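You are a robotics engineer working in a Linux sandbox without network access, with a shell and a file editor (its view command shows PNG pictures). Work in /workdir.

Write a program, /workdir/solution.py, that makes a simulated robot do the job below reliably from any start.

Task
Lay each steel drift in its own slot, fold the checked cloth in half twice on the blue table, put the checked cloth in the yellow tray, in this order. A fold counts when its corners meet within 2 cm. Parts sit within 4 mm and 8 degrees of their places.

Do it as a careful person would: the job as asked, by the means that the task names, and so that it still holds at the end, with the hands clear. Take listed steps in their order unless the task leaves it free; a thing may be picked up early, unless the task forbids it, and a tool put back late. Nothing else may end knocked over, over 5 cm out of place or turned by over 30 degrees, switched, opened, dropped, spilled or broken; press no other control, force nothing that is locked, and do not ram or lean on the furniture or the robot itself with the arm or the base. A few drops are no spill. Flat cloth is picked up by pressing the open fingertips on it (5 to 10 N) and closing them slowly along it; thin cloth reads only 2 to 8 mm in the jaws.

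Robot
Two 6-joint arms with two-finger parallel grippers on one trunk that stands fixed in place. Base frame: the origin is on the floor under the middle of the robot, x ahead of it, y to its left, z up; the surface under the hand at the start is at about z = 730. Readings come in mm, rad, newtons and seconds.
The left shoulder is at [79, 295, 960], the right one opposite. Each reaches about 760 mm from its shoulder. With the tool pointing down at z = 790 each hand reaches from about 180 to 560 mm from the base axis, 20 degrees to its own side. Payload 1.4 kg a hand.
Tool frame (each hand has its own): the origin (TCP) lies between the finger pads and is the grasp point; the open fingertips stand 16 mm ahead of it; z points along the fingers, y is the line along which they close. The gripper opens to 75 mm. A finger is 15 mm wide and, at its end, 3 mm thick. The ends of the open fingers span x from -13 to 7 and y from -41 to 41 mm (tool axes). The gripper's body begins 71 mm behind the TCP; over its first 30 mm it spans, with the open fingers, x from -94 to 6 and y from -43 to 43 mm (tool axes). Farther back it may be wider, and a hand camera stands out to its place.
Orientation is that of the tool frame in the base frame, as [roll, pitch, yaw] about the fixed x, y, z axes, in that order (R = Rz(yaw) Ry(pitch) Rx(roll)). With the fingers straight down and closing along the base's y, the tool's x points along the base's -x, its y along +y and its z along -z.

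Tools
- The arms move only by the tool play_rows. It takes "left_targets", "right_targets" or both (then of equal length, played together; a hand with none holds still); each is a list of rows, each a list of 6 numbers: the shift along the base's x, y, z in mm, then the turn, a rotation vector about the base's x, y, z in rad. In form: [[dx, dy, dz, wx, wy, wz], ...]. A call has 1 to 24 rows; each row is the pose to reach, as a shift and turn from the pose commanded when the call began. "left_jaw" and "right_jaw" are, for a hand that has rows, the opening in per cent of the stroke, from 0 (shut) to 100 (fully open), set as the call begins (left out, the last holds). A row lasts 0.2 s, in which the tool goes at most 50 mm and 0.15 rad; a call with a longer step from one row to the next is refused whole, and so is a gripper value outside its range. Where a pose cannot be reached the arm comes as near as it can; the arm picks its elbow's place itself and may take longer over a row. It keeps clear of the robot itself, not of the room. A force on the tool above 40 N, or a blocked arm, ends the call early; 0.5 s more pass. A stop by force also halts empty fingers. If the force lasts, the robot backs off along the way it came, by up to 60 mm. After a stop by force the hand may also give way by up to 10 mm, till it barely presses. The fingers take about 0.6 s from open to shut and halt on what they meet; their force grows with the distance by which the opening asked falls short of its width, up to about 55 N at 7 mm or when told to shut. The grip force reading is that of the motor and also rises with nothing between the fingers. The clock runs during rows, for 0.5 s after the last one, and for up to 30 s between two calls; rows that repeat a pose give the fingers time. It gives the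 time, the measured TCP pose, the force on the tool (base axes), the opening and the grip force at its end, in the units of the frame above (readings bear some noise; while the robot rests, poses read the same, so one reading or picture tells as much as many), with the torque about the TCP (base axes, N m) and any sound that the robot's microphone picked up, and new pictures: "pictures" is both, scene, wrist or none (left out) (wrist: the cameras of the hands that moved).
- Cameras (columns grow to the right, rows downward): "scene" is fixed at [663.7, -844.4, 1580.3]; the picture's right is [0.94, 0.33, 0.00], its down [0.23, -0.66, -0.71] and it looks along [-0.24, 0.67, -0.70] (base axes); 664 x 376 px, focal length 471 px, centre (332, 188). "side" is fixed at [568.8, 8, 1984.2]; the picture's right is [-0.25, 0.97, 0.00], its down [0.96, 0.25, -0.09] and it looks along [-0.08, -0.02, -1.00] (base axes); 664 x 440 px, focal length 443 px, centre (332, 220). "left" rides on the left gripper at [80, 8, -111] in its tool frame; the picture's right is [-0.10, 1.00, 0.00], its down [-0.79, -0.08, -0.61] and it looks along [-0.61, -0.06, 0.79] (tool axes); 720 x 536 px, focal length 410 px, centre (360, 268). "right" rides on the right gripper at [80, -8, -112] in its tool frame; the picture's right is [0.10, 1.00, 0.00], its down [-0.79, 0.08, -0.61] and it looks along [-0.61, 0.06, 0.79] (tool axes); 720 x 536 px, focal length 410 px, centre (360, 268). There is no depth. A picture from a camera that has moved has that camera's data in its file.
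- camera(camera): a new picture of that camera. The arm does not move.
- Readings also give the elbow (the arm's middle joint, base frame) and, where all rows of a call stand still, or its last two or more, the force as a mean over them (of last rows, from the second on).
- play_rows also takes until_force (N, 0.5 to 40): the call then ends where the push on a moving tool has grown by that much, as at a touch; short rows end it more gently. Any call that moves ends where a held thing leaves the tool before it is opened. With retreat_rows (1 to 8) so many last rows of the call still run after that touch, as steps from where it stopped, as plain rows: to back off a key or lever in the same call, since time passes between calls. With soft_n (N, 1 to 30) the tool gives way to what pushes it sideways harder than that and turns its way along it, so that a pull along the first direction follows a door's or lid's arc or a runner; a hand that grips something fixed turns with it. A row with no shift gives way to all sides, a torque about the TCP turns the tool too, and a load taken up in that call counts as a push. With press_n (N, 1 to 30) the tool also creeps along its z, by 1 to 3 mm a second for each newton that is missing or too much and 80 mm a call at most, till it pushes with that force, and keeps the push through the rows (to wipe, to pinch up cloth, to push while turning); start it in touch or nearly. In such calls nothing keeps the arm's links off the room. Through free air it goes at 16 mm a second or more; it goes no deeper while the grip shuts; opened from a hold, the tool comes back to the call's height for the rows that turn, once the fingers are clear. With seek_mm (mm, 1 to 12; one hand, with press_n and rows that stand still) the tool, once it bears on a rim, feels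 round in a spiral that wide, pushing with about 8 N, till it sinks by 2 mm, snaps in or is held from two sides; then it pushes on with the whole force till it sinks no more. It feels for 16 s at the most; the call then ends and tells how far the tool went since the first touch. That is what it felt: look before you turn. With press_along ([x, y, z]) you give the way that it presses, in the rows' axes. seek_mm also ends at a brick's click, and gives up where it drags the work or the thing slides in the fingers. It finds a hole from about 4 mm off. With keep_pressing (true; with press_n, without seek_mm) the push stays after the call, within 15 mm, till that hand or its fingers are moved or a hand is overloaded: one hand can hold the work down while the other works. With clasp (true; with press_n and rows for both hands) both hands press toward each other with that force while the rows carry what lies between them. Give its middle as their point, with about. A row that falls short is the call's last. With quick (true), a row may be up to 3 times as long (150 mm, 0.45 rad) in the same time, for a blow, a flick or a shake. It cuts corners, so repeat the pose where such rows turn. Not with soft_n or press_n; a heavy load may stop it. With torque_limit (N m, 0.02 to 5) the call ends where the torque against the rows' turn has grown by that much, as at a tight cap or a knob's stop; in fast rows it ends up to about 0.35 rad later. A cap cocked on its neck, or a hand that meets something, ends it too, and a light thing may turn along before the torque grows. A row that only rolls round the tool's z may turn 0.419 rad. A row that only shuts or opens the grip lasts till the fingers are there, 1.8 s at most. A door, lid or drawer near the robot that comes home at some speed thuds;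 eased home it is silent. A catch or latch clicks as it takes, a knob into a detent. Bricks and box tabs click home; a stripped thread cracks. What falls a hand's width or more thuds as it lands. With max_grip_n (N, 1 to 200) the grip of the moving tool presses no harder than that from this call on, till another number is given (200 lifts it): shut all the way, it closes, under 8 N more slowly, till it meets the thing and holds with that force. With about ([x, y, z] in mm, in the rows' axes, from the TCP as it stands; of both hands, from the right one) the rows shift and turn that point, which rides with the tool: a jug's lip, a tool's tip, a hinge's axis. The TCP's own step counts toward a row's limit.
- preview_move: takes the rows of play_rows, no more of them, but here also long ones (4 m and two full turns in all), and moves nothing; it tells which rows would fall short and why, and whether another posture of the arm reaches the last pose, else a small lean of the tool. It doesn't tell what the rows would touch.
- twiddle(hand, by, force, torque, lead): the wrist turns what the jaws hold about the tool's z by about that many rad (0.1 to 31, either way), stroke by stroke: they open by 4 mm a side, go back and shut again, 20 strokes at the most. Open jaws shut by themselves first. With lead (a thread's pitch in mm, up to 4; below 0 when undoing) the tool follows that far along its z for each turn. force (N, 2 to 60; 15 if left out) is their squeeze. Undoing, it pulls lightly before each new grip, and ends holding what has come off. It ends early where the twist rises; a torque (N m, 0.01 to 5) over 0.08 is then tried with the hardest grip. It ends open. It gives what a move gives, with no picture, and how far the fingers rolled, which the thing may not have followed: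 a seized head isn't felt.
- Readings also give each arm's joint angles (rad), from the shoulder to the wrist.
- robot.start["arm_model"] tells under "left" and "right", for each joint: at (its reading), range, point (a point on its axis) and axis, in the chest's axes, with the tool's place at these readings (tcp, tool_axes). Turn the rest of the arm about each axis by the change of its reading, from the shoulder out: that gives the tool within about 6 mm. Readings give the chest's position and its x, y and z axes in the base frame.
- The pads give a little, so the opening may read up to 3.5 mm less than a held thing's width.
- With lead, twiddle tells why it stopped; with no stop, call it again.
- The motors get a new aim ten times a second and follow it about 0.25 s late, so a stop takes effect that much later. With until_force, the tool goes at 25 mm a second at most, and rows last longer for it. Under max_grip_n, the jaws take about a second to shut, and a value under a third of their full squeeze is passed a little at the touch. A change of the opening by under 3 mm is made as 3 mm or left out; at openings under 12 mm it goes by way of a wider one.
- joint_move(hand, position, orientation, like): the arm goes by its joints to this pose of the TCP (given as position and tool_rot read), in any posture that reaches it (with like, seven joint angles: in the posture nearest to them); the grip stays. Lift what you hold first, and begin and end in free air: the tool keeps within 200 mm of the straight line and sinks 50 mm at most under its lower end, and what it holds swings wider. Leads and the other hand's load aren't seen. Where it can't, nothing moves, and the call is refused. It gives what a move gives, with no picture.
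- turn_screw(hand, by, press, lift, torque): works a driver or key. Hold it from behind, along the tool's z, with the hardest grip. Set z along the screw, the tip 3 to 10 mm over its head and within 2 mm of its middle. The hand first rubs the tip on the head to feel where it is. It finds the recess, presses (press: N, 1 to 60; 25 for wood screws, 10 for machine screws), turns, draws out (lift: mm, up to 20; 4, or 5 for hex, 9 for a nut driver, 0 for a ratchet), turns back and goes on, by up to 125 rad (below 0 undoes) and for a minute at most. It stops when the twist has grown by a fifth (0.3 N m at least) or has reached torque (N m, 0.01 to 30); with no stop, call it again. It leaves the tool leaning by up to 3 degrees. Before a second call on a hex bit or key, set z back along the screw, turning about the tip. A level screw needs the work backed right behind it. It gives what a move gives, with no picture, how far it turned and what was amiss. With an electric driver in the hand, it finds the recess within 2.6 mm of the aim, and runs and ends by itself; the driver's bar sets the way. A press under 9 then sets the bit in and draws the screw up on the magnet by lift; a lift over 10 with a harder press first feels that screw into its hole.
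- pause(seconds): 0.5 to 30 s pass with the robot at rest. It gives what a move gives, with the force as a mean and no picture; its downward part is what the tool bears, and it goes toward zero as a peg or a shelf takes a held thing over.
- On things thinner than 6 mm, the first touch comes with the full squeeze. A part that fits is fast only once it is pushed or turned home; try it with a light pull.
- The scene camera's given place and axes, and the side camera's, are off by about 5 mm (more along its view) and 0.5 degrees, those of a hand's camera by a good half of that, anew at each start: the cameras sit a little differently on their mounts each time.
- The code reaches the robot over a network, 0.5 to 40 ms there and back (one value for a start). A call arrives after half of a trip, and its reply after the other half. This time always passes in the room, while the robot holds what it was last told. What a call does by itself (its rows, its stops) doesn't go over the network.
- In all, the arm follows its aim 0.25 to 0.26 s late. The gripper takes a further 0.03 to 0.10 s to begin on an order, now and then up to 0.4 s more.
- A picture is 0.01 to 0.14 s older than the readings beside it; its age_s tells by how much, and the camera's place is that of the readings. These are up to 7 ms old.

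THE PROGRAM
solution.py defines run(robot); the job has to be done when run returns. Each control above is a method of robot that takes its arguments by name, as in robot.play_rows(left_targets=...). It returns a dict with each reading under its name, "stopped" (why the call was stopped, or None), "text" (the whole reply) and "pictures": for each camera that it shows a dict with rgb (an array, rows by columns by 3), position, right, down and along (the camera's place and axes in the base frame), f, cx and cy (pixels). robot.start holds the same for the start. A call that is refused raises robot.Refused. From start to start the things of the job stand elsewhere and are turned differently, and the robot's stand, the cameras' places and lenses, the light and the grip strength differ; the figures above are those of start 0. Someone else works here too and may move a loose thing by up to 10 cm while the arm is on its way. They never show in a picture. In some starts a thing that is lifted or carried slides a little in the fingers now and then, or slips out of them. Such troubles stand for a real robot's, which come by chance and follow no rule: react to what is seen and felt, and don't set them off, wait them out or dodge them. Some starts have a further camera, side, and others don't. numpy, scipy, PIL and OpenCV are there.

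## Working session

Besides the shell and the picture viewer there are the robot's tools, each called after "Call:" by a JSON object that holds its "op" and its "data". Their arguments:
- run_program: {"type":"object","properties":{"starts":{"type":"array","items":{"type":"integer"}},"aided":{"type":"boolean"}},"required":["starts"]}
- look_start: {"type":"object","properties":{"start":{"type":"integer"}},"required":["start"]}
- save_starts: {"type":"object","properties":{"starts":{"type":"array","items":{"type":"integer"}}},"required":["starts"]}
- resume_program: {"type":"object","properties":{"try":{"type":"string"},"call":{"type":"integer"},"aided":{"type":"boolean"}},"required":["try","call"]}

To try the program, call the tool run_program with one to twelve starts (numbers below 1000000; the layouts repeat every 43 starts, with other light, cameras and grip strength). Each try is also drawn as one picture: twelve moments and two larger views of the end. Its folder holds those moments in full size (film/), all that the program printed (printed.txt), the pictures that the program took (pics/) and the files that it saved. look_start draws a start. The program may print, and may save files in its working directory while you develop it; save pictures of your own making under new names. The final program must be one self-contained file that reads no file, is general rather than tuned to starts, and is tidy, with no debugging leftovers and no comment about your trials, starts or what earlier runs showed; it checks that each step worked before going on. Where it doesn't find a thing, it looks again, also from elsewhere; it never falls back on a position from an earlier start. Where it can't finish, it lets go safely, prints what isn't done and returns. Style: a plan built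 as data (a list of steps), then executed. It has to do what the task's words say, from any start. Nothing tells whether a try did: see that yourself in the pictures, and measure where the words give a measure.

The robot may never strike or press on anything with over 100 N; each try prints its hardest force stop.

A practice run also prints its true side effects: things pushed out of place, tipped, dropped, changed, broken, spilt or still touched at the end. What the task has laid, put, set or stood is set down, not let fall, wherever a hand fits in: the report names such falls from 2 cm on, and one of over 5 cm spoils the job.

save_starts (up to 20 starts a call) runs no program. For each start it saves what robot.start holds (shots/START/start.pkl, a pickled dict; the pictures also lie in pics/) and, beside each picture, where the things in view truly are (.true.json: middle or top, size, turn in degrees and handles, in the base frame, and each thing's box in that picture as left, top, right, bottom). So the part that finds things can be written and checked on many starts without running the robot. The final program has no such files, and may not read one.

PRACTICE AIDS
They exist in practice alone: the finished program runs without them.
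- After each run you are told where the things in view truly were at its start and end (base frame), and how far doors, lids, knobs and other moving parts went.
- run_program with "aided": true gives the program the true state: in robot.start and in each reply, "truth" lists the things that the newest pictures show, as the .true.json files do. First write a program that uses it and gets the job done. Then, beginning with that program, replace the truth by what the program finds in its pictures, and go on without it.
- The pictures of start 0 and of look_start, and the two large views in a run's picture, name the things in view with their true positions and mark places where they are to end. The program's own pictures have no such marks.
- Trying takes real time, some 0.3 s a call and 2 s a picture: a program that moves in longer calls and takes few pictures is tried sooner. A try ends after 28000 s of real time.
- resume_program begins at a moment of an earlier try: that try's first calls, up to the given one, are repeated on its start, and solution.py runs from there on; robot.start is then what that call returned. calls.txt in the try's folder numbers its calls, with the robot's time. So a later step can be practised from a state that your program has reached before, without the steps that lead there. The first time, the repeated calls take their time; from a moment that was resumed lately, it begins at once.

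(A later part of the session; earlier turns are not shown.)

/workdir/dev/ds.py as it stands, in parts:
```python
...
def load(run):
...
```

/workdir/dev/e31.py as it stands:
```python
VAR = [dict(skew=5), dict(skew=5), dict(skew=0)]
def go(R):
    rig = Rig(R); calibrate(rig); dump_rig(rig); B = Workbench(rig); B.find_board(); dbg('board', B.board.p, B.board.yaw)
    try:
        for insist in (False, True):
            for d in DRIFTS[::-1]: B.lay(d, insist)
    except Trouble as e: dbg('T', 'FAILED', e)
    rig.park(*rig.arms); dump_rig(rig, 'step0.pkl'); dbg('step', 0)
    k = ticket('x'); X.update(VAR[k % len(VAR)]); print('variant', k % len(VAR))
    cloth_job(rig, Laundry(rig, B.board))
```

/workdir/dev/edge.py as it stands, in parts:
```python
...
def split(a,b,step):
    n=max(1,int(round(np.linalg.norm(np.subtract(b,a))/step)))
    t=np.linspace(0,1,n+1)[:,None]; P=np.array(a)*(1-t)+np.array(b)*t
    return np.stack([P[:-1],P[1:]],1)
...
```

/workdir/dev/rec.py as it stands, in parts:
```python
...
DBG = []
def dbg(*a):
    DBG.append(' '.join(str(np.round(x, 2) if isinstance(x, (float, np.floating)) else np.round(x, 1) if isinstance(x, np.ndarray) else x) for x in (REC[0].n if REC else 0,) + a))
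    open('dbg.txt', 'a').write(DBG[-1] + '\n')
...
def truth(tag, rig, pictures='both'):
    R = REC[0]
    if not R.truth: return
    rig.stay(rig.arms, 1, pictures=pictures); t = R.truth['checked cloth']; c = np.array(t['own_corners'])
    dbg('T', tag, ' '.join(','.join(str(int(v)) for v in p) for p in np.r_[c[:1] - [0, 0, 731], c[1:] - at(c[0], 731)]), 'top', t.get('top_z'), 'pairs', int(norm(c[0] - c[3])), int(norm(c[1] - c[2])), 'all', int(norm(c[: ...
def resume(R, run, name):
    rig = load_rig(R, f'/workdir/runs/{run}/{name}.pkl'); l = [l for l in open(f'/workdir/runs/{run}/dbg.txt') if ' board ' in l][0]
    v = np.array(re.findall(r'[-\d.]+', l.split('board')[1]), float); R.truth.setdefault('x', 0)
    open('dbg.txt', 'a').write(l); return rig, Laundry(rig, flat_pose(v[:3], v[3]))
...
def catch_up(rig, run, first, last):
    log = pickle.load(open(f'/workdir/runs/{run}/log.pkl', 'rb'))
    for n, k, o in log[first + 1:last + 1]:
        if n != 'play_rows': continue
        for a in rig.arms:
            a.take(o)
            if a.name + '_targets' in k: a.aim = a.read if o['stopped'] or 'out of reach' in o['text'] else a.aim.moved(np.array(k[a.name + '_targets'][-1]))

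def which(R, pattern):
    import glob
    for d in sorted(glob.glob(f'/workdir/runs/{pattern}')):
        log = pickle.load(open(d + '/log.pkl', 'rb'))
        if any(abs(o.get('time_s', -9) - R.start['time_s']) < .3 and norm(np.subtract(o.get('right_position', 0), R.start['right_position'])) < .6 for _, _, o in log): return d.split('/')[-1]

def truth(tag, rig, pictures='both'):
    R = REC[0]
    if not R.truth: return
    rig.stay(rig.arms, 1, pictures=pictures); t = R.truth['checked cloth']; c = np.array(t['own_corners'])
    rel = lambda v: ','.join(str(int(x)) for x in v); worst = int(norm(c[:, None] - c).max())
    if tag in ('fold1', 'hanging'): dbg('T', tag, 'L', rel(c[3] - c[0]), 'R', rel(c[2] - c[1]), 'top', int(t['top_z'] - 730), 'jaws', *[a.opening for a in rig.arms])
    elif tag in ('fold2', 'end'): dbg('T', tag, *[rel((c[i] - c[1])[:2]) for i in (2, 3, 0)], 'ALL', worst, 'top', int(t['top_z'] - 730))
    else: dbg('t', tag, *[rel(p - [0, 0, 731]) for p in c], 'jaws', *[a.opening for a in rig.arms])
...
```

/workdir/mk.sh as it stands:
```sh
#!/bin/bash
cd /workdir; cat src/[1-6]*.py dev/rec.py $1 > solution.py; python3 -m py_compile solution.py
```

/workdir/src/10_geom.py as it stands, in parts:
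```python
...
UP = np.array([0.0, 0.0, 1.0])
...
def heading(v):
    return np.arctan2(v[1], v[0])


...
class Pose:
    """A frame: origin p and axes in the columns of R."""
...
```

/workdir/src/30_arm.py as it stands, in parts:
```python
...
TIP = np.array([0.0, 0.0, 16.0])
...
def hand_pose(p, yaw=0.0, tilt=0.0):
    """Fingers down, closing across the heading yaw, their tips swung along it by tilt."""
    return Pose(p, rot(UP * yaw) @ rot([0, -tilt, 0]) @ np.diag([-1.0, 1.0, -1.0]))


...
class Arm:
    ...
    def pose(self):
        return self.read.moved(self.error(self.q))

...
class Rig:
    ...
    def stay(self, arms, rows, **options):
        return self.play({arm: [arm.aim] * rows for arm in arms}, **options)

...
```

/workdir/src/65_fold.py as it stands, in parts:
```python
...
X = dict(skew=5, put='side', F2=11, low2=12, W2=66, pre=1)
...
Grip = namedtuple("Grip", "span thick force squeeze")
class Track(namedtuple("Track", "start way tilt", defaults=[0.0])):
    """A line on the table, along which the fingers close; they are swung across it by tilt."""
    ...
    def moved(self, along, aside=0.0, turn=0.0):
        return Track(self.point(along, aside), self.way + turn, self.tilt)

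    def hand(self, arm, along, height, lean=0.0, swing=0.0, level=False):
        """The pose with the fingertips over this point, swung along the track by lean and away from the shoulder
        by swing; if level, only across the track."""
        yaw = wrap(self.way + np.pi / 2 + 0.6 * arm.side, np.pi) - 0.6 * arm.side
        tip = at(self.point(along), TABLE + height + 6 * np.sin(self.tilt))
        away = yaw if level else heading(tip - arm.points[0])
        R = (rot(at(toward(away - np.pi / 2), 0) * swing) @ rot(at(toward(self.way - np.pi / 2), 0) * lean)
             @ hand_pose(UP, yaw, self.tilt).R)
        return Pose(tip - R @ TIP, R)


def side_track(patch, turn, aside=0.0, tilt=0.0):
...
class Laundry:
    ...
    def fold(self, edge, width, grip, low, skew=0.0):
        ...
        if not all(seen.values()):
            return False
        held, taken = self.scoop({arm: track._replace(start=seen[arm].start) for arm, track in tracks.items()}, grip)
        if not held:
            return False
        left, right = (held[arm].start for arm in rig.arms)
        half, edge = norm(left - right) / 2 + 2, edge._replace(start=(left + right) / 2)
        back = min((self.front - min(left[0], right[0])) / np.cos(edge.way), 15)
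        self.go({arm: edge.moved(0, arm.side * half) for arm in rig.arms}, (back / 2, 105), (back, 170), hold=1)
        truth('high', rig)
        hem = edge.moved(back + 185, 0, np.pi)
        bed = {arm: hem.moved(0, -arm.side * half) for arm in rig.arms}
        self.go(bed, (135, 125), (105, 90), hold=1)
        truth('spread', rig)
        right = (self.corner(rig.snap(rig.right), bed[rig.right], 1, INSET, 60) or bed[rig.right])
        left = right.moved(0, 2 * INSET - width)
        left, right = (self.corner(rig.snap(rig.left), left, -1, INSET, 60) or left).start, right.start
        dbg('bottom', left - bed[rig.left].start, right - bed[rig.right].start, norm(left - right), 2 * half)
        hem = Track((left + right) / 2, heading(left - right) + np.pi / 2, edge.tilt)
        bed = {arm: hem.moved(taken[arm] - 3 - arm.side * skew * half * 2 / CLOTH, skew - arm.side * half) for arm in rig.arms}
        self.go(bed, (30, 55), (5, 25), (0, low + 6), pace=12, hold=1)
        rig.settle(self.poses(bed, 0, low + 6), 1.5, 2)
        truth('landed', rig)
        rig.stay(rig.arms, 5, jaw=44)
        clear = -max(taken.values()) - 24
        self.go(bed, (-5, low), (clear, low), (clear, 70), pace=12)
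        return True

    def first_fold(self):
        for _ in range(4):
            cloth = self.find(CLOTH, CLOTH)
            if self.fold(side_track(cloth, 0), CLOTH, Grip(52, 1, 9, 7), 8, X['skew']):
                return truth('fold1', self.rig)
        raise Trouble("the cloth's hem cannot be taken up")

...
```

```bash
cd /workdir && for s in 15 16 33 12; do grep -E " t (lifted|high|spread|landed)| T (scoop|fold1)|bottom" runs/090_start$s/dbg.txt | head -7; echo; done; cat dev/zz.py dev/mm.py; ls runs | tail -3; cat runs/090_start15/calls.txt | sed -n 200,206p | cut -c1-200
```

```text
191 T scoop 41 39 jaws 2.2 2.1 behind 0.0 0.0
192 t lifted 408,11,54 408,-289,65 673,-297,0 671,21,0 jaws 2.2 2.1
194 t high 355,11,163 357,-291,175 523,-299,0 523,18,0 jaws 2.2 2.1
196 t spread 437,13,86 437,-291,95 522,-299,0 524,18,0 jaws 2.2 2.1
198 bottom [-18.1  -4.2] [-19.8  -2.7] 274.38 275.87
201 t landed 484,9,10 484,-294,20 524,-301,0 527,17,0 jaws 2.2 2.2
204 T fold1 L -67,-1,3 R -75,5,9 top 16

176 T scoop 36 35 jaws 2.2 2.8 behind 0.0 0.0
177 t lifted 385,125,59 393,-176,64 658,-181,0 649,137,0 jaws 2.2 2.8
179 t high 345,126,171 355,-179,176 520,-188,0 515,130,0 jaws 2.2 2.8
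181 t spread 424,128,91 434,-177,96 520,-188,0 515,130,0 jaws 2.2 2.8
183 bottom [-17.1  -8. ] [-21.5  -7.5] 272.23 272.83
187 t landed 485,119,14 482,-187,20 541,-185,0 510,128,0 jaws 2.2 2.8
190 T fold1 L -37,-13,7 R -72,-4,13 top 26

180 T scoop 35 38 jaws 2.1 2.3 behind 0.0 0.0
181 t lifted 459,191,68 454,-114,56 716,-123,0 721,195,0 jaws 2.1 2.3
183 t high 355,198,182 349,-113,169 512,-117,0 517,200,0 jaws 2.1 2.3
185 t spread 434,195,101 426,-116,89 513,-118,0 516,200,0 jaws 2.1 2.3
187 bottom [-27.2   4.7] [-20.6   8.2] 273.38 277.05
189 t landed 485,193,26 472,-117,14 513,-117,0 516,199,0 jaws 2.1 2.3
192 T fold1 L -34,-14,6 R -40,-4,6 top 19

183 T scoop 37 37 jaws 2.4 2.1 behind 0.0 0.0
184 t lifted 405,62,72 412,-227,54 692,-231,0 676,87,0 jaws 2.4 2.1
186 t high 359,62,181 363,-232,165 527,-251,0 530,66,0 jaws 2.4 2.1
188 t spread 434,63,104 441,-229,86 527,-251,0 530,66,0 jaws 2.4 2.1
190 bottom [-11.6 -14.7] [-19.1  -8.7] 274.47 280.57
194 t landed 498,49,29 487,-245,7 538,-252,0 530,66,0 jaws 2.4 2.1
197 T fold1 L 5,-33,20 R -66,-7,3 top 34

import pickle,cv2,numpy as np,sys,glob
# usage: zz.py ncols run:idx:cam ...  (zoom on the fingertips)
ims=[]
for a in sys.argv[2:]:
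    r,i,c=a.split(':'); d=sorted(glob.glob(f'runs/{r}*'))[0]; log=pickle.load(open(d+'/log.pkl','rb')); i=int(i)
    while c not in log[i][2].get('pictures',{}): i-=1
    im=cv2.resize(log[i][2]['pictures'][c]['rgb'][60:345,170:550,::-1],(380,285),interpolation=cv2.INTER_CUBIC)
    cv2.putText(im,f'{r} {i}',(5,18),0,0.6,(0,255,0),2); ims.append(im)
n=int(sys.argv[1])
while len(ims)%n: ims.append(ims[0]*0)
cv2.imwrite('dev/m1.png',np.vstack([np.hstack(ims[i:i+n]) for i in range(0,len(ims),n)]))
import pickle,sys,cv2,numpy as np,glob
# usage: mm.py ncols run:idx:cam ...   (idx may be negative; zoomed on the cloth)
ims=[]
for a in sys.argv[2:]:
    r,i,c=a.split(':'); d=sorted(glob.glob(f'runs/{r}*'))[0]; log=pickle.load(open(d+'/log.pkl','rb')); i=int(i); i=max(j for j in range(i%len(log)+1) if c in log[j][2].get('pictures',{})); o=log[i][2]; p=o['pictures'][c]; r_=p['rgb'][:,:,::-1]
    if c in('scene','side'):
        T=[t for t in o.get('truth') or [] if t['name']=='checked cloth']
        X=np.array(T[0].get('centre',T[0].get('middle')) if T else [450,-60,730.],float); q=X-p['position']; u=p['f']*(q@p['right'])/(q@p['along'])+p['cx']; v=p['f']*(q@p['down'])/(q@p['along'])+p['cy']
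        k=2.9; im=cv2.warpAffine(r_,np.array([[k,0,240-k*u],[0,k,160-k*v]]),(480,320),flags=cv2.INTER_CUBIC)
    else: im=cv2.resize(r_[:480],(480,320),interpolation=cv2.INTER_AREA)
    cv2.putText(im,f'{d[5:]} {i} {c}',(5,18),0,0.6,(0,255,0),2); ims.append(im)
n=int(sys.argv[1])
while len(ims)%n: ims.append(ims[0]*0)
cv2.imwrite('dev/m1.png',np.vstack([np.hstack(ims[i:i+n]) for i in range(0,len(ims),n)]))
090_start23
090_start33
090_start37
200 358.3 s play_rows
201 359.0 s play_rows
202 361.0 s play_rows
203 365.0 s play_rows
204 365.8 s play_rows
205 369.6 s play_rows
206 370.3 s play_rows
```

```bash
cd /workdir && cat > dev/e32.py <<'EOF'
def go(R):
    run = which(R, '090_start*'); rig, C = resume(R, run, 'step1'); L = open(f'/workdir/runs/{run}/dbg.txt').read().splitlines()
    first = [int(l.split()[0]) for l in L if ' step 1' in l][0]; last = [int(l.split()[0]) for l in L if ' t landed' in l][0]
    catch_up(rig, run, first, last)
    l, r = (a.pose(TIP)[:2] for a in rig.arms); bed = {a: Track(a.pose(TIP)[:2], heading(l - r) + np.pi / 2) for a in rig.arms}
    print(run, [a.pose(TIP).round() for a in rig.arms])
    rig.stay(rig.arms, 1, pictures='wrist')
    rig.stay(rig.arms, 5, jaw=44); truth('opened', rig, 'wrist')
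    C.go(bed, (-5, 8), pace=12); truth('a', rig, 'wrist')
    C.go(bed, (-25, 8), pace=12); truth('b', rig, 'wrist')
    C.go(bed, (-45, 8), pace=12); truth('c', rig, 'wrist')
    C.go(bed, (-62, 8), (-62, 70), pace=12); truth('fold1', rig, 'wrist')
    print(*DBG, sep='\n')
EOF
./mk.sh dev/e32.py
```

```text
(no output)
```

Call:
{"op": "resume_program", "data": {"try": "090_start15", "call": 201, "aided": true}}

```text
start 15: the program ran to its end; ended at 372 s after 11 calls; force stops 0; side effects: none; picture: runs/091_start15/film.png
truly, at the start (base frame, mm): long drift middle [309.0, 207.0, 738.0], turned -90.0 degrees; medium drift middle [432.0, 151.0, 738.0], turned 84.0 degrees; short drift middle [485.0, 90.0, 738.0], turned -90.0 degrees; stubby drift middle [552.0, 370.0, 738.0], turned -169.0 degrees; tiny drift middle [386.0, 50.0, 738.0], turned -167.0 degrees; checked cloth middle [574.0, -138.0, 731.0], its own corners [[404.0, 4.0, 731.0], [435.0, -310.0, 731.0], [747.0, -280.0, 731.0], [718.0, 34.0, 731.0]], 100% lying open; blue table top [595.0, -65.0, 730.0], turned -90.0 degrees; yellow tray top [439.0, -448.0, 734.0], turned -93.0 degrees; yellow tray middle [439.0, -448.0, 745.0], turned -93.0 degrees
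truly, at the end (base frame, mm): long drift middle [629.0, 286.0, 754.0], turned 0.0 degrees; medium drift middle [629.0, 238.0, 754.0], turned 0.0 degrees; short drift middle [629.0, 191.0, 754.0], turned 0.0 degrees; stubby drift middle [629.0, 141.0, 754.0], turned 180.0 degrees; tiny drift middle [629.0, 95.0, 754.0], turned 178.0 degrees; checked cloth middle [466.0, -132.0, 731.0], its own corners [[560.0, 8.0, 733.0], [516.0, -298.0, 734.0], [517.0, -301.0, 731.0], [564.0, 14.0, 731.0]], 53% lying open; blue table top [595.0, -65.0, 730.0], turned -90.0 degrees; yellow tray top [439.0, -448.0, 734.0], turned -93.0 degrees; yellow tray middle [439.0, -448.0, 745.0], turned -93.0 degrees
truly, parts that move: door turns from 0 (shut) to 100 (open) degrees: 0 at the start, 0 to 0 on the way, 0 at the end
090_start15 [array([494.,  -4., 745.]), array([ 493., -278.,  744.])]
3 t opened 502,9,19 506,-293,31 524,-301,0 527,17,0 jaws 43.5 43.7
5 t a 507,8,23 510,-292,28 524,-301,0 527,16,0 jaws 43.5 43.7
7 t b 533,9,2 521,-298,3 523,-301,0 536,15,0 jaws 43.5 43.7
9 t c 545,5,2 518,-300,3 520,-303,0 549,12,0 jaws 43.5 43.7
11 T fold1 L -4,-6,2 R -1,3,3 top 7
```

```bash
cd /workdir && cat > dev/cc.py <<'EOF'
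import pickle,sys,glob,numpy as np
# usage: cc.py run first last : true corners and tips over calls
d=sorted(glob.glob(f'runs/{sys.argv[1]}*'))[0]; log=pickle.load(open(d+'/log.pkl','rb'))
for i in range(int(sys.argv[2]),min(int(sys.argv[3])+1,len(log))):
    n,k,o=log[i]; T=[t for t in o.get('truth') or [] if t['name']=='checked cloth']
    print(i,round(o.get('time_s',0),1),len(k.get('left_targets',k.get('right_targets',[]))),k.get('left_jaw'),np.round(o.get('left_position',0)),np.round(o.get('right_position',0)),o.get('left_gripper_width'),(np.array(T[0]['own_corners'])-[0,0,731]).astype(int).tolist() if T and o['pictures'] else '')
EOF
python3 dev/cc.py 090_start15 200 204; python3 dev/cc.py 090_start16 187 190; python3 dev/cc.py 090_start33 189 192;  python3 dev/cc.py 090_start12 194 197; python3 dev/cc.py 091_start15 0 11; python3 dev/zz.py 4 091:1:left 091:3:left 091:5:left 091:7:left 091:1:right 091:3:right 091:5:right 091:7:right
```

```text
200 358.3 2 None [485.   0. 759.] [ 485. -277.  759.] 2.2 
201 359.0 1 None [485.   0. 759.] [ 485. -277.  759.] 2.2 [[484, 9, 10], [484, -294, 20], [524, -301, 0], [527, 17, 0]]
202 361.0 5 58.666666666666664 [485.   1. 757.] [ 485. -278.  759.] 43.5 
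203 365.0 14 None [546.   5. 810.] [ 549. -279.  813.] 43.5 
204 365.8 1 None [546.   5. 809.] [ 549. -279.  813.] 43.5 [[516, 13, 3], [495, -296, 9], [570, -301, 0], [583, 14, 0]]
187 339.6 1 None [486.  99. 761.] [ 486. -165.  763.] 2.2 [[485, 119, 14], [482, -187, 20], [541, -185, 0], [510, 128, 0]]
188 341.6 5 58.666666666666664 [482. 103. 761.] [ 487. -167.  763.] 43.6 
189 345.4 15 None [544. 104. 815.] [ 546. -167.  815.] 43.6 
190 346.1 1 None [543. 104. 815.] [ 546. -167.  815.] 43.6 [[472, 117, 7], [496, -186, 13], [568, -182, 0], [509, 130, 0]]
189 341.3 1 None [488. 174. 763.] [ 475. -100.  762.] 2.1 [[485, 193, 26], [472, -117, 14], [513, -117, 0], [516, 199, 0]]
190 343.3 5 58.666666666666664 [490. 173. 762.] [ 476. -100.  763.] 43.7 
191 346.9 14 None [552. 175. 817.] [ 536. -104.  816.] 43.7 
192 347.6 1 None [552. 175. 817.] [ 536. -104.  816.] 43.7 [[480, 185, 6], [496, -118, 6], [536, -114, 0], [514, 199, 0]]
194 379.5 1 None [498.  37. 760.] [ 488. -230.  758.] 2.4 [[498, 49, 29], [487, -245, 7], [538, -252, 0], [530, 66, 0]]
195 381.3 5 58.666666666666664 [496.  39. 756.] [ 486. -233.  758.] 43.5 
196 385.5 15 None [553.  42. 814.] [ 549. -233.  814.] 43.5 
197 386.2 1 None [553.  42. 814.] [ 549. -233.  814.] 43.5 [[539, 37, 20], [494, -247, 3], [560, -240, 0], [534, 70, 0]]
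0 359.0 0 None [485.   0. 759.] [ 485. -277.  759.] 2.2 [[484, 9, 10], [484, -294, 20], [524, -301, 0], [527, 17, 0]]
1 360.3 1 None [485.   0. 759.] [ 485. -277.  759.] 2.2 [[484, 10, 10], [484, -294, 20], [524, -301, 0], [527, 17, 0]]
2 362.3 5 58.666666666666664 [485.   0. 757.] [ 485. -278.  759.] 43.5 
3 363.0 1 None [485.   1. 757.] [ 485. -278.  759.] 43.5 [[502, 9, 19], [506, -293, 31], [524, -301, 0], [527, 17, 0]]
4 363.9 1 None [491.  -1. 754.] [ 490. -277.  752.] 43.5 
5 364.6 1 None [491.  -1. 753.] [ 490. -277.  752.] 43.5 [[507, 8, 23], [510, -292, 28], [524, -301, 0], [527, 16, 0]]
6 365.8 2 None [511.  -1. 756.] [ 510. -276.  752.] 43.5 
7 366.5 1 None [512.  -1. 756.] [ 511. -276.  752.] 43.5 [[533, 9, 2], [521, -298, 3], [523, -301, 0], [536, 15, 0]]
8 367.8 2 None [532.  -2. 755.] [ 529. -278.  753.] 43.5 
9 368.5 1 None [532.  -2. 755.] [ 529. -278.  753.] 43.5 [[545, 5, 2], [518, -300, 3], [520, -303, 0], [549, 12, 0]]
10 371.8 9 None [544.   5. 805.] [ 548. -278.  814.] 43.5 
11 372.5 1 None [544.   5. 805.] [ 548. -278.  814.] 43.5 [[560, 8, 2], [516, -298, 3], [517, -301, 0], [564, 14, 0]]
```

View /workdir/dev/m1.png

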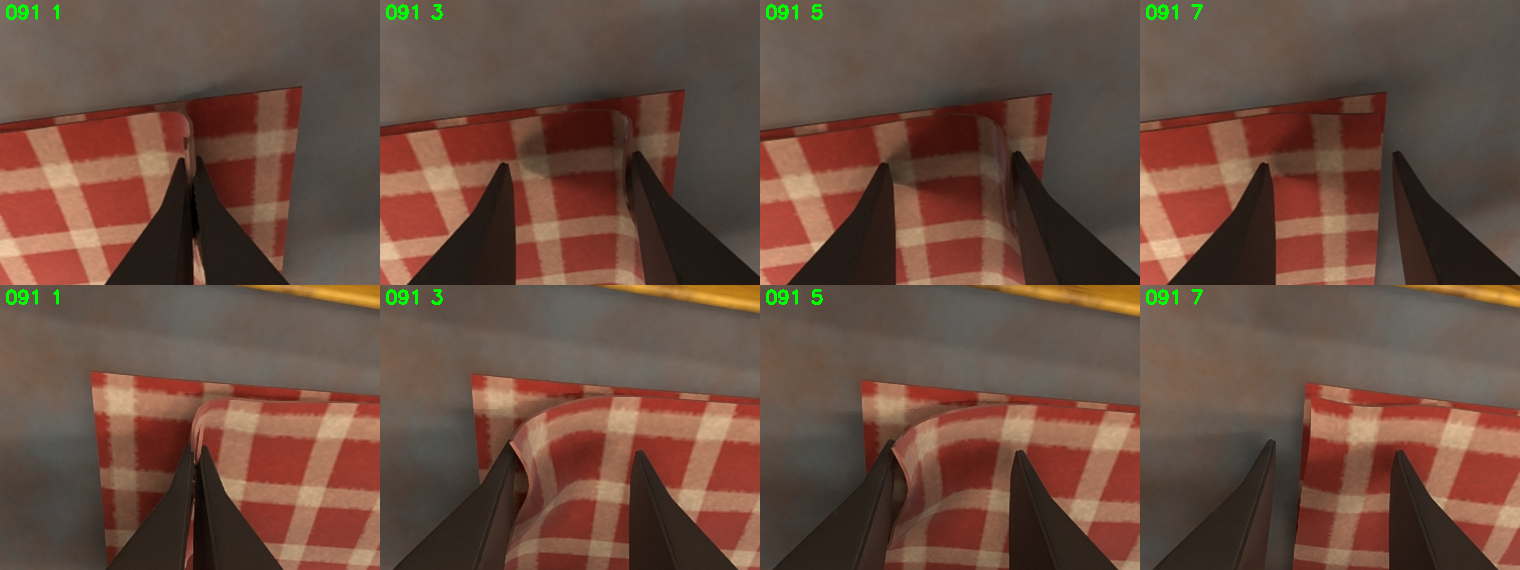

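```bash
cd /workdir && python3 - <<'EOF'
s=open('src/65_fold.py').read()
s=s.replace("""             @ hand_pose(UP, yaw, self.tilt).R)
        return Pose(tip - R @ TIP, R)
""","""             @ hand_pose(UP, yaw, self.tilt).R)
        dip = 0 if level else abs(R[2, 1]) * arm.opening / 2
        return Pose(tip + UP * dip - R @ TIP, R)
""")
open('src/65_fold.py','w').write(s)
EOF
cat > dev/e32.py <<'EOF'
def go(R):
    run = which(R, '090_start*'); rig, C = resume(R, run, 'step1'); L = open(f'/workdir/runs/{run}/dbg.txt').read().splitlines()
    first = [int(l.split()[0]) for l in L if ' step 1' in l][0]; last = [int(l.split()[0]) for l in L if ' t landed' in l][0]
    catch_up(rig, run, first, last)
    l, r = (a.pose(TIP)[:2] for a in rig.arms); bed = {a: Track(a.pose(TIP)[:2], heading(l - r) + np.pi / 2) for a in rig.arms}
    C.go(bed, (-3, 14), (-10, 15), (-18, 16), pace=4, hold=4, jaw=44); truth('opened', rig, 'wrist')
    C.go(bed, (-25, 10), (-60, 10), (-62, 70), pace=8); truth('b', rig, 'wrist'); truth('fold1', rig, 'wrist')
    print(*DBG, sep='\n')
EOF
./mk.sh dev/e32.py
```

```text
(no output)
```

Call:
{"op": "resume_program", "data": {"try": "090_start16", "call": 187, "aided": true}}

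```text
start 16: the program ran to its end; ended at 349 s after 5 calls; force stops 0; side effects: none; picture: runs/092_start16/film.png
truly, at the start (base frame, mm): long drift middle [410.0, 280.0, 738.0], turned -90.0 degrees; medium drift middle [342.0, 244.0, 738.0], turned 125.0 degrees; short drift middle [388.0, 392.0, 738.0], turned -170.0 degrees; stubby drift middle [509.0, 379.0, 738.0], turned -103.0 degrees; tiny drift middle [445.0, 149.0, 738.0], turned -92.0 degrees; checked cloth middle [505.0, -25.0, 731.0], its own corners [[325.0, 105.0, 731.0], [378.0, -207.0, 731.0], [688.0, -155.0, 731.0], [636.0, 157.0, 731.0]], 100% lying open; blue table top [595.0, 35.0, 730.0], turned -90.0 degrees; yellow tray top [613.0, -318.0, 734.0], turned -90.0 degrees
truly, at the end (base frame, mm): long drift middle [629.0, 386.0, 754.0], turned 0.0 degrees; medium drift middle [629.0, 339.0, 754.0], turned 180.0 degrees; short drift middle [630.0, 290.0, 754.0], turned -180.0 degrees; stubby drift middle [629.0, 242.0, 754.0], turned -180.0 degrees; tiny drift middle [629.0, 194.0, 754.0], turned 0.0 degrees; checked cloth middle [469.0, -41.0, 733.0], its own corners [[472.0, 116.0, 736.0], [503.0, -182.0, 750.0], [567.0, -181.0, 731.0], [506.0, 129.0, 731.0]], 47% lying open; blue table top [595.0, 35.0, 730.0], turned -90.0 degrees; yellow tray top [613.0, -318.0, 734.0], turned -90.0 degrees; yellow tray middle [613.0, -318.0, 745.0], turned -90.0 degrees
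truly, parts that move: door turns from 0 (shut) to 100 (open) degrees: 0 at the start, 0 to 0 on the way, 0 at the end
2 t opened 477,120,11 483,-185,18 541,-185,0 511,128,0 jaws 43.6 43.8
4 t b 472,116,5 503,-182,19 567,-181,0 506,129,0 jaws 43.6 43.8
5 T fold1 L -34,-13,5 R -64,-1,19 top 28
```

Call:
{"op": "resume_program", "data": {"try": "090_start33", "call": 189, "aided": true}}

```text
start 33: the program ran to its end; ended at 351 s after 5 calls; force stops 0; side effects: none; picture: runs/093_start33/film.png
truly, at the start (base frame, mm): long drift middle [395.0, 266.0, 738.0], turned -91.0 degrees; medium drift middle [386.0, 436.0, 738.0], turned 67.0 degrees; short drift middle [496.0, 245.0, 738.0], turned -88.0 degrees; stubby drift middle [335.0, 284.0, 738.0], turned 84.0 degrees; tiny drift middle [487.0, 463.0, 738.0], turned -118.0 degrees; checked cloth middle [586.0, 34.0, 731.0], its own corners [[435.0, 196.0, 731.0], [427.0, -120.0, 731.0], [740.0, -128.0, 731.0], [750.0, 187.0, 731.0]], 100% lying open; blue table top [595.0, 85.0, 730.0], turned -90.0 degrees; yellow tray top [474.0, -305.0, 734.0], turned -86.0 degrees; yellow tray middle [474.0, -305.0, 745.0], turned -86.0 degrees
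truly, at the end (base frame, mm): long drift middle [629.0, 435.0, 754.0], turned 0.0 degrees; medium drift middle [629.0, 387.0, 754.0], turned 0.0 degrees; short drift middle [629.0, 341.0, 754.0], turned 0.0 degrees; stubby drift middle [629.0, 292.0, 754.0], turned 0.0 degrees; tiny drift middle [629.0, 245.0, 754.0], turned 180.0 degrees; checked cloth middle [460.0, 36.0, 732.0], its own corners [[479.0, 184.0, 738.0], [493.0, -118.0, 737.0], [534.0, -115.0, 731.0], [514.0, 198.0, 731.0]], 46% lying open; blue table top [595.0, 85.0, 730.0], turned -90.0 degrees; yellow tray top [474.0, -305.0, 734.0], turned -86.0 degrees; yellow tray middle [474.0, -305.0, 745.0], turned -86.0 degrees
2 t opened 482,186,34 468,-117,6 513,-117,0 516,199,0 jaws 43.7 44.2
4 t b 479,184,7 493,-118,6 534,-115,0 514,198,0 jaws 43.4 44.2
5 T fold1 L -35,-14,7 R -41,-3,6 top 19
```

Call:
{"op": "resume_program", "data": {"try": "090_start12", "call": 194, "aided": true}}

```text
start 12: the program ran to its end; ended at 389 s after 5 calls; force stops 0; side effects: none; picture: runs/094_start12/film.png
truly, at the start (base frame, mm): long drift middle [437.0, 168.0, 738.0], turned -92.0 degrees; medium drift middle [354.0, 342.0, 738.0], turned -85.0 degrees; short drift middle [444.0, 367.0, 738.0], turned -108.0 degrees; stubby drift middle [500.0, 348.0, 738.0], turned 96.0 degrees; tiny drift middle [512.0, 120.0, 738.0], turned -132.0 degrees; checked cloth middle [602.0, -88.0, 731.0], its own corners [[433.0, 55.0, 731.0], [459.0, -252.0, 731.0], [774.0, -231.0, 731.0], [747.0, 83.0, 731.0]], 100% lying open; blue table top [595.0, -15.0, 730.0], turned -90.0 degrees; yellow tray top [562.0, -370.0, 734.0], turned -92.0 degrees; yellow tray middle [562.0, -370.0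, 745.0], turned -92.0 degrees
truly, at the end (base frame, mm): long drift middle [629.0, 335.0, 754.0], turned 0.0 degrees; medium drift middle [629.0, 288.0, 754.0], turned -179.0 degrees; short drift middle [629.0, 240.0, 754.0], turned 180.0 degrees; stubby drift middle [629.0, 192.0, 754.0], turned 0.0 degrees; tiny drift middle [629.0, 144.0, 754.0], turned 0.0 degrees; checked cloth middle [461.0, -97.0, 734.0], its own corners [[500.0, 48.0, 763.0], [471.0, -251.0, 735.0], [538.0, -250.0, 731.0], [530.0, 68.0, 731.0]], 49% lying open; blue table top [595.0, -15.0, 730.0], turned -90.0 degrees; yellow tray top [562.0, -370.0, 734.0], turned -92.0 degrees; yellow tray middle [562.0, -370.0, 745.0], turned -92.0 degrees
truly, parts that move: door turns from 0 (shut) to 100 (open) degrees: 0 at the start, 0 to 0 on the way, 0 at the end
2 t opened 511,43,41 472,-250,4 538,-250,0 529,68,0 jaws 43.5 44.1
4 t b 500,48,32 471,-251,4 538,-250,0 530,68,0 jaws 43.5 44.1
5 T fold1 L -30,-20,32 R -67,-1,4 top 33
```

```bash
cd /workdir && python3 dev/zz.py 4 090_start16:187:left 092:2:left 090_start16:187:right 092:2:right 090_start33:189:left 093:2:left 090_start33:189:right 093:2:right 090_start12:194:left 094:2:left 090_start12:194:right 094:2:right
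```

```text
(no output)
```

View /workdir/dev/m1.png

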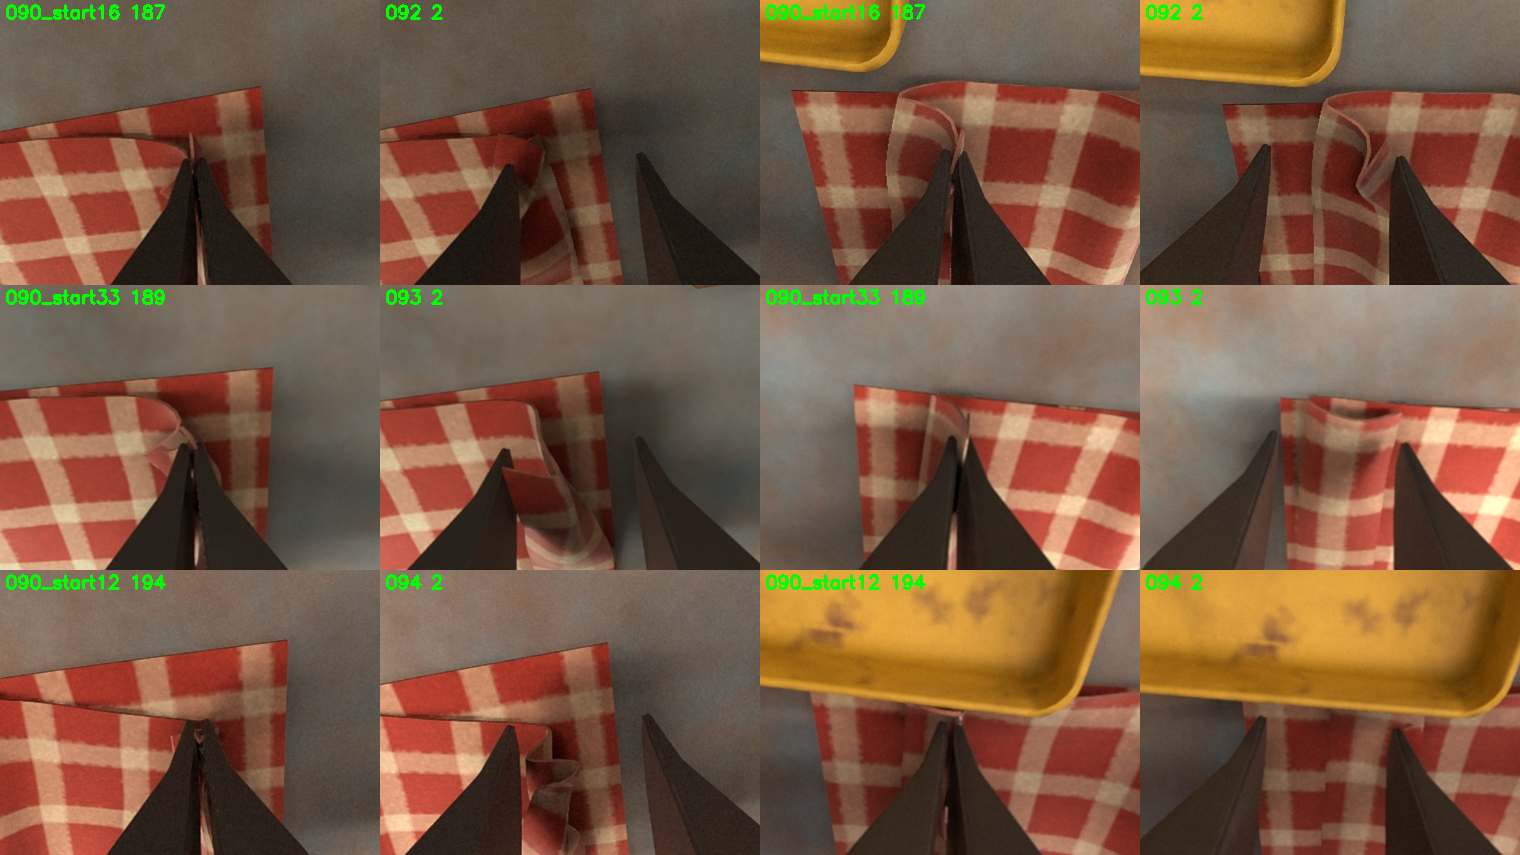

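```bash
cd /workdir && for s in 15 20 33; do grep -E " (t|T) (high|spread|landed)|bottom" runs/074_start$s/dbg.txt | head -4 | cut -c1-120; done; echo; grep -h -E "^X = |^VAR" runs/074_start15/*.py 2>/dev/null | cut -c1-300; for s in 089_start15 089_start16 090_start15 090_start16 090_start23 090_start33 090_start37; do echo $s; grep -E " t (high|landed)|bottom|T fold2" runs/$s/dbg.txt | tail -4 | cut -c1-120; done
```

```text
174 t high 354,-2,163 384,-317,167 549,-304,0 524,11,0 jaws 2.2 2.2
176 t spread 423,4,88 454,-310,86 548,-305,0 524,12,0 jaws 2.2 2.2
178 bottom [-12.4  -4.8] [-11.1  -5.5] 279.77 278.96
180 t landed 481,5,10 513,-307,13 554,-304,0 526,13,0 jaws 2.2 2.2
188 t high 293,145,171 330,-155,178 493,-144,0 455,171,0 jaws 2.2 2.2
190 t spread 361,152,90 397,-146,97 493,-144,0 454,171,0 jaws 2.2 2.2
192 bottom [-14.5  -3.7] [-12.8  -1.2] 270.54 272.79
194 t landed 419,159,13 455,-142,22 493,-144,0 459,170,0 jaws 2.2 2.2
251 t high 356,200,168 348,-115,169 511,-120,0 520,197,0 jaws 2.6 2.3
253 t spread 425,198,88 417,-117,91 512,-120,0 519,197,0 jaws 2.6 2.3
255 bottom [-16.8   3.6] [-16.   3.] 274.37 273.89
259 t landed 480,201,11 474,-115,13 516,-118,0 525,200,0 jaws 2.6 2.3

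X = dict(W1=44, low2=13, s1=34, s2=42, high=170, pulled=175, tilt=0.47, lean2=0.06, F2=10, soft2=1, drag=3.0, turn=1.3, crimp=0)
VAR = [dict()]
089_start15
239 t high 396,94,183 552,57,7 558,60,0 393,95,177 jaws 6.2 4.6
243 bottom [0. 0.] [-5.8 24.8] 102.56 123.5
247 t landed 545,63,53 566,55,4 570,58,0 543,65,46 jaws 6.2 4.6
250 T fold2 0,-4,-4 -39,-2,-3 -36,2,-4 ALL 39 top 22
089_start16
225 t high 389,113,171 512,37,19 522,68,0 312,9,120 jaws 9.0 5.8
229 bottom [-39.3 -36. ] [-14.7   6.4] 58.95 106.74
233 t landed 480,44,19 510,38,20 518,66,0 410,-50,13 jaws 9.1 5.8
236 T fold2 154,72,-9 108,99,1 108,113,-14 ALL 170 top 37
090_start15
236 t high 373,22,200 528,-16,10 550,56,0 405,86,179 jaws 2.2 4.2
240 bottom [-33.7   2.6] [-25.4  28.2] 102.68 129.58
244 t landed 481,-13,50 529,-22,10 556,50,0 520,53,37 jaws 2.2 4.3
247 T fold2 -27,-74,-10 -51,-45,-7 -19,26,-10 ALL 100 top 35
090_start16
219 t high 373,71,179 509,5,11 531,79,0 387,102,162 jaws 4.6 3.5
223 bottom [-31.2  11.8] [-11.   34.8] 79.9 107.4
227 t landed 476,43,23 515,-7,11 537,76,0 485,76,8 jaws 4.4 3.5
230 T fold2 45,-33,-3 -8,-65,-31 0,20,-36 ALL 85 top 42
090_start23
206 t high 345,128,192 491,44,2 496,51,0 344,97,170 jaws 3.2 2.6
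210 bottom [-19.7  18.8] [-10.8  22. ] 100.39 106.6
214 t landed 447,90,40 499,27,0 500,50,0 449,59,18 jaws 3.2 2.6
217 T fold2 -11,22,15 39,-20,-28 35,-6,-28 ALL 78 top 44
090_start33
222 t high 369,63,194 532,5,6 544,44,0 383,99,167 jaws 12.2 3.4
226 bottom [-19.8   1.1] [-12.6  13.9] 95.34 109.69
229 t landed 483,23,41 532,-1,6 547,42,0 496,60,14 jaws 12.2 3.4
232 T fold2 5,-43,12 75,-70,-4 89,-27,-9 ALL 102 top 33
090_start37
257 t high 337,117,175 481,48,17 491,61,0 338,114,169 jaws 6.4 2.8
261 bottom [-17.3  12.5] [-11.6  16.1] 118.73 124.0
263 t landed 447,80,24 481,48,18 491,61,0 448,77,18 jaws 6.4 2.8
266 T fold2 5,2,-4 -1,-11,-6 1,-6,-13 ALL 14 top 24
```

```bash
cd /workdir && python3 - <<'EOF'
s=open('src/65_fold.py').read()
s=s.replace("""(back / 2, 105), (back, 170), hold=1)""","""(back / 2, 100), (back, 150), hold=1)""")
s=s.replace("""        hem = edge.moved(back + 185, 0, np.pi)
        bed = {arm: hem.moved(0, -arm.side * half) for arm in rig.arms}
        self.go(bed, (135, 125), (105, 90), hold=1)
""","""        reach = 218 - np.mean(list(taken.values()))
        hem = edge.moved(back + reach, 0, np.pi)
        bed = {arm: hem.moved(0, -arm.side * half) for arm in rig.arms}
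        self.go(bed, (reach - 3, 108), (135, 95), (100, 80), hold=1)
""")
s=s.replace("""        self.go(bed, (-5, low), (clear, low), (clear, 70), pace=12)
""","""        self.go(bed, (-20, low + 4), pace=8, hold=3)
        truth('opened', rig)
        self.go(bed, (-25, low), (clear, low), (clear, 70), pace=10)
""")
s=s.replace("Grip(52, 1, 9, 7), 8, X['skew']","Grip(52, 1, 9, 7), 9, X['skew']")
open('src/65_fold.py','w').write(s)
EOF
sed -i "s/ticket('x')/ticket('y')/; s/^VAR = .*/VAR = [dict(skew=5)]/" dev/e31.py; ./mk.sh dev/e31.py
```

```text
(no output)
```

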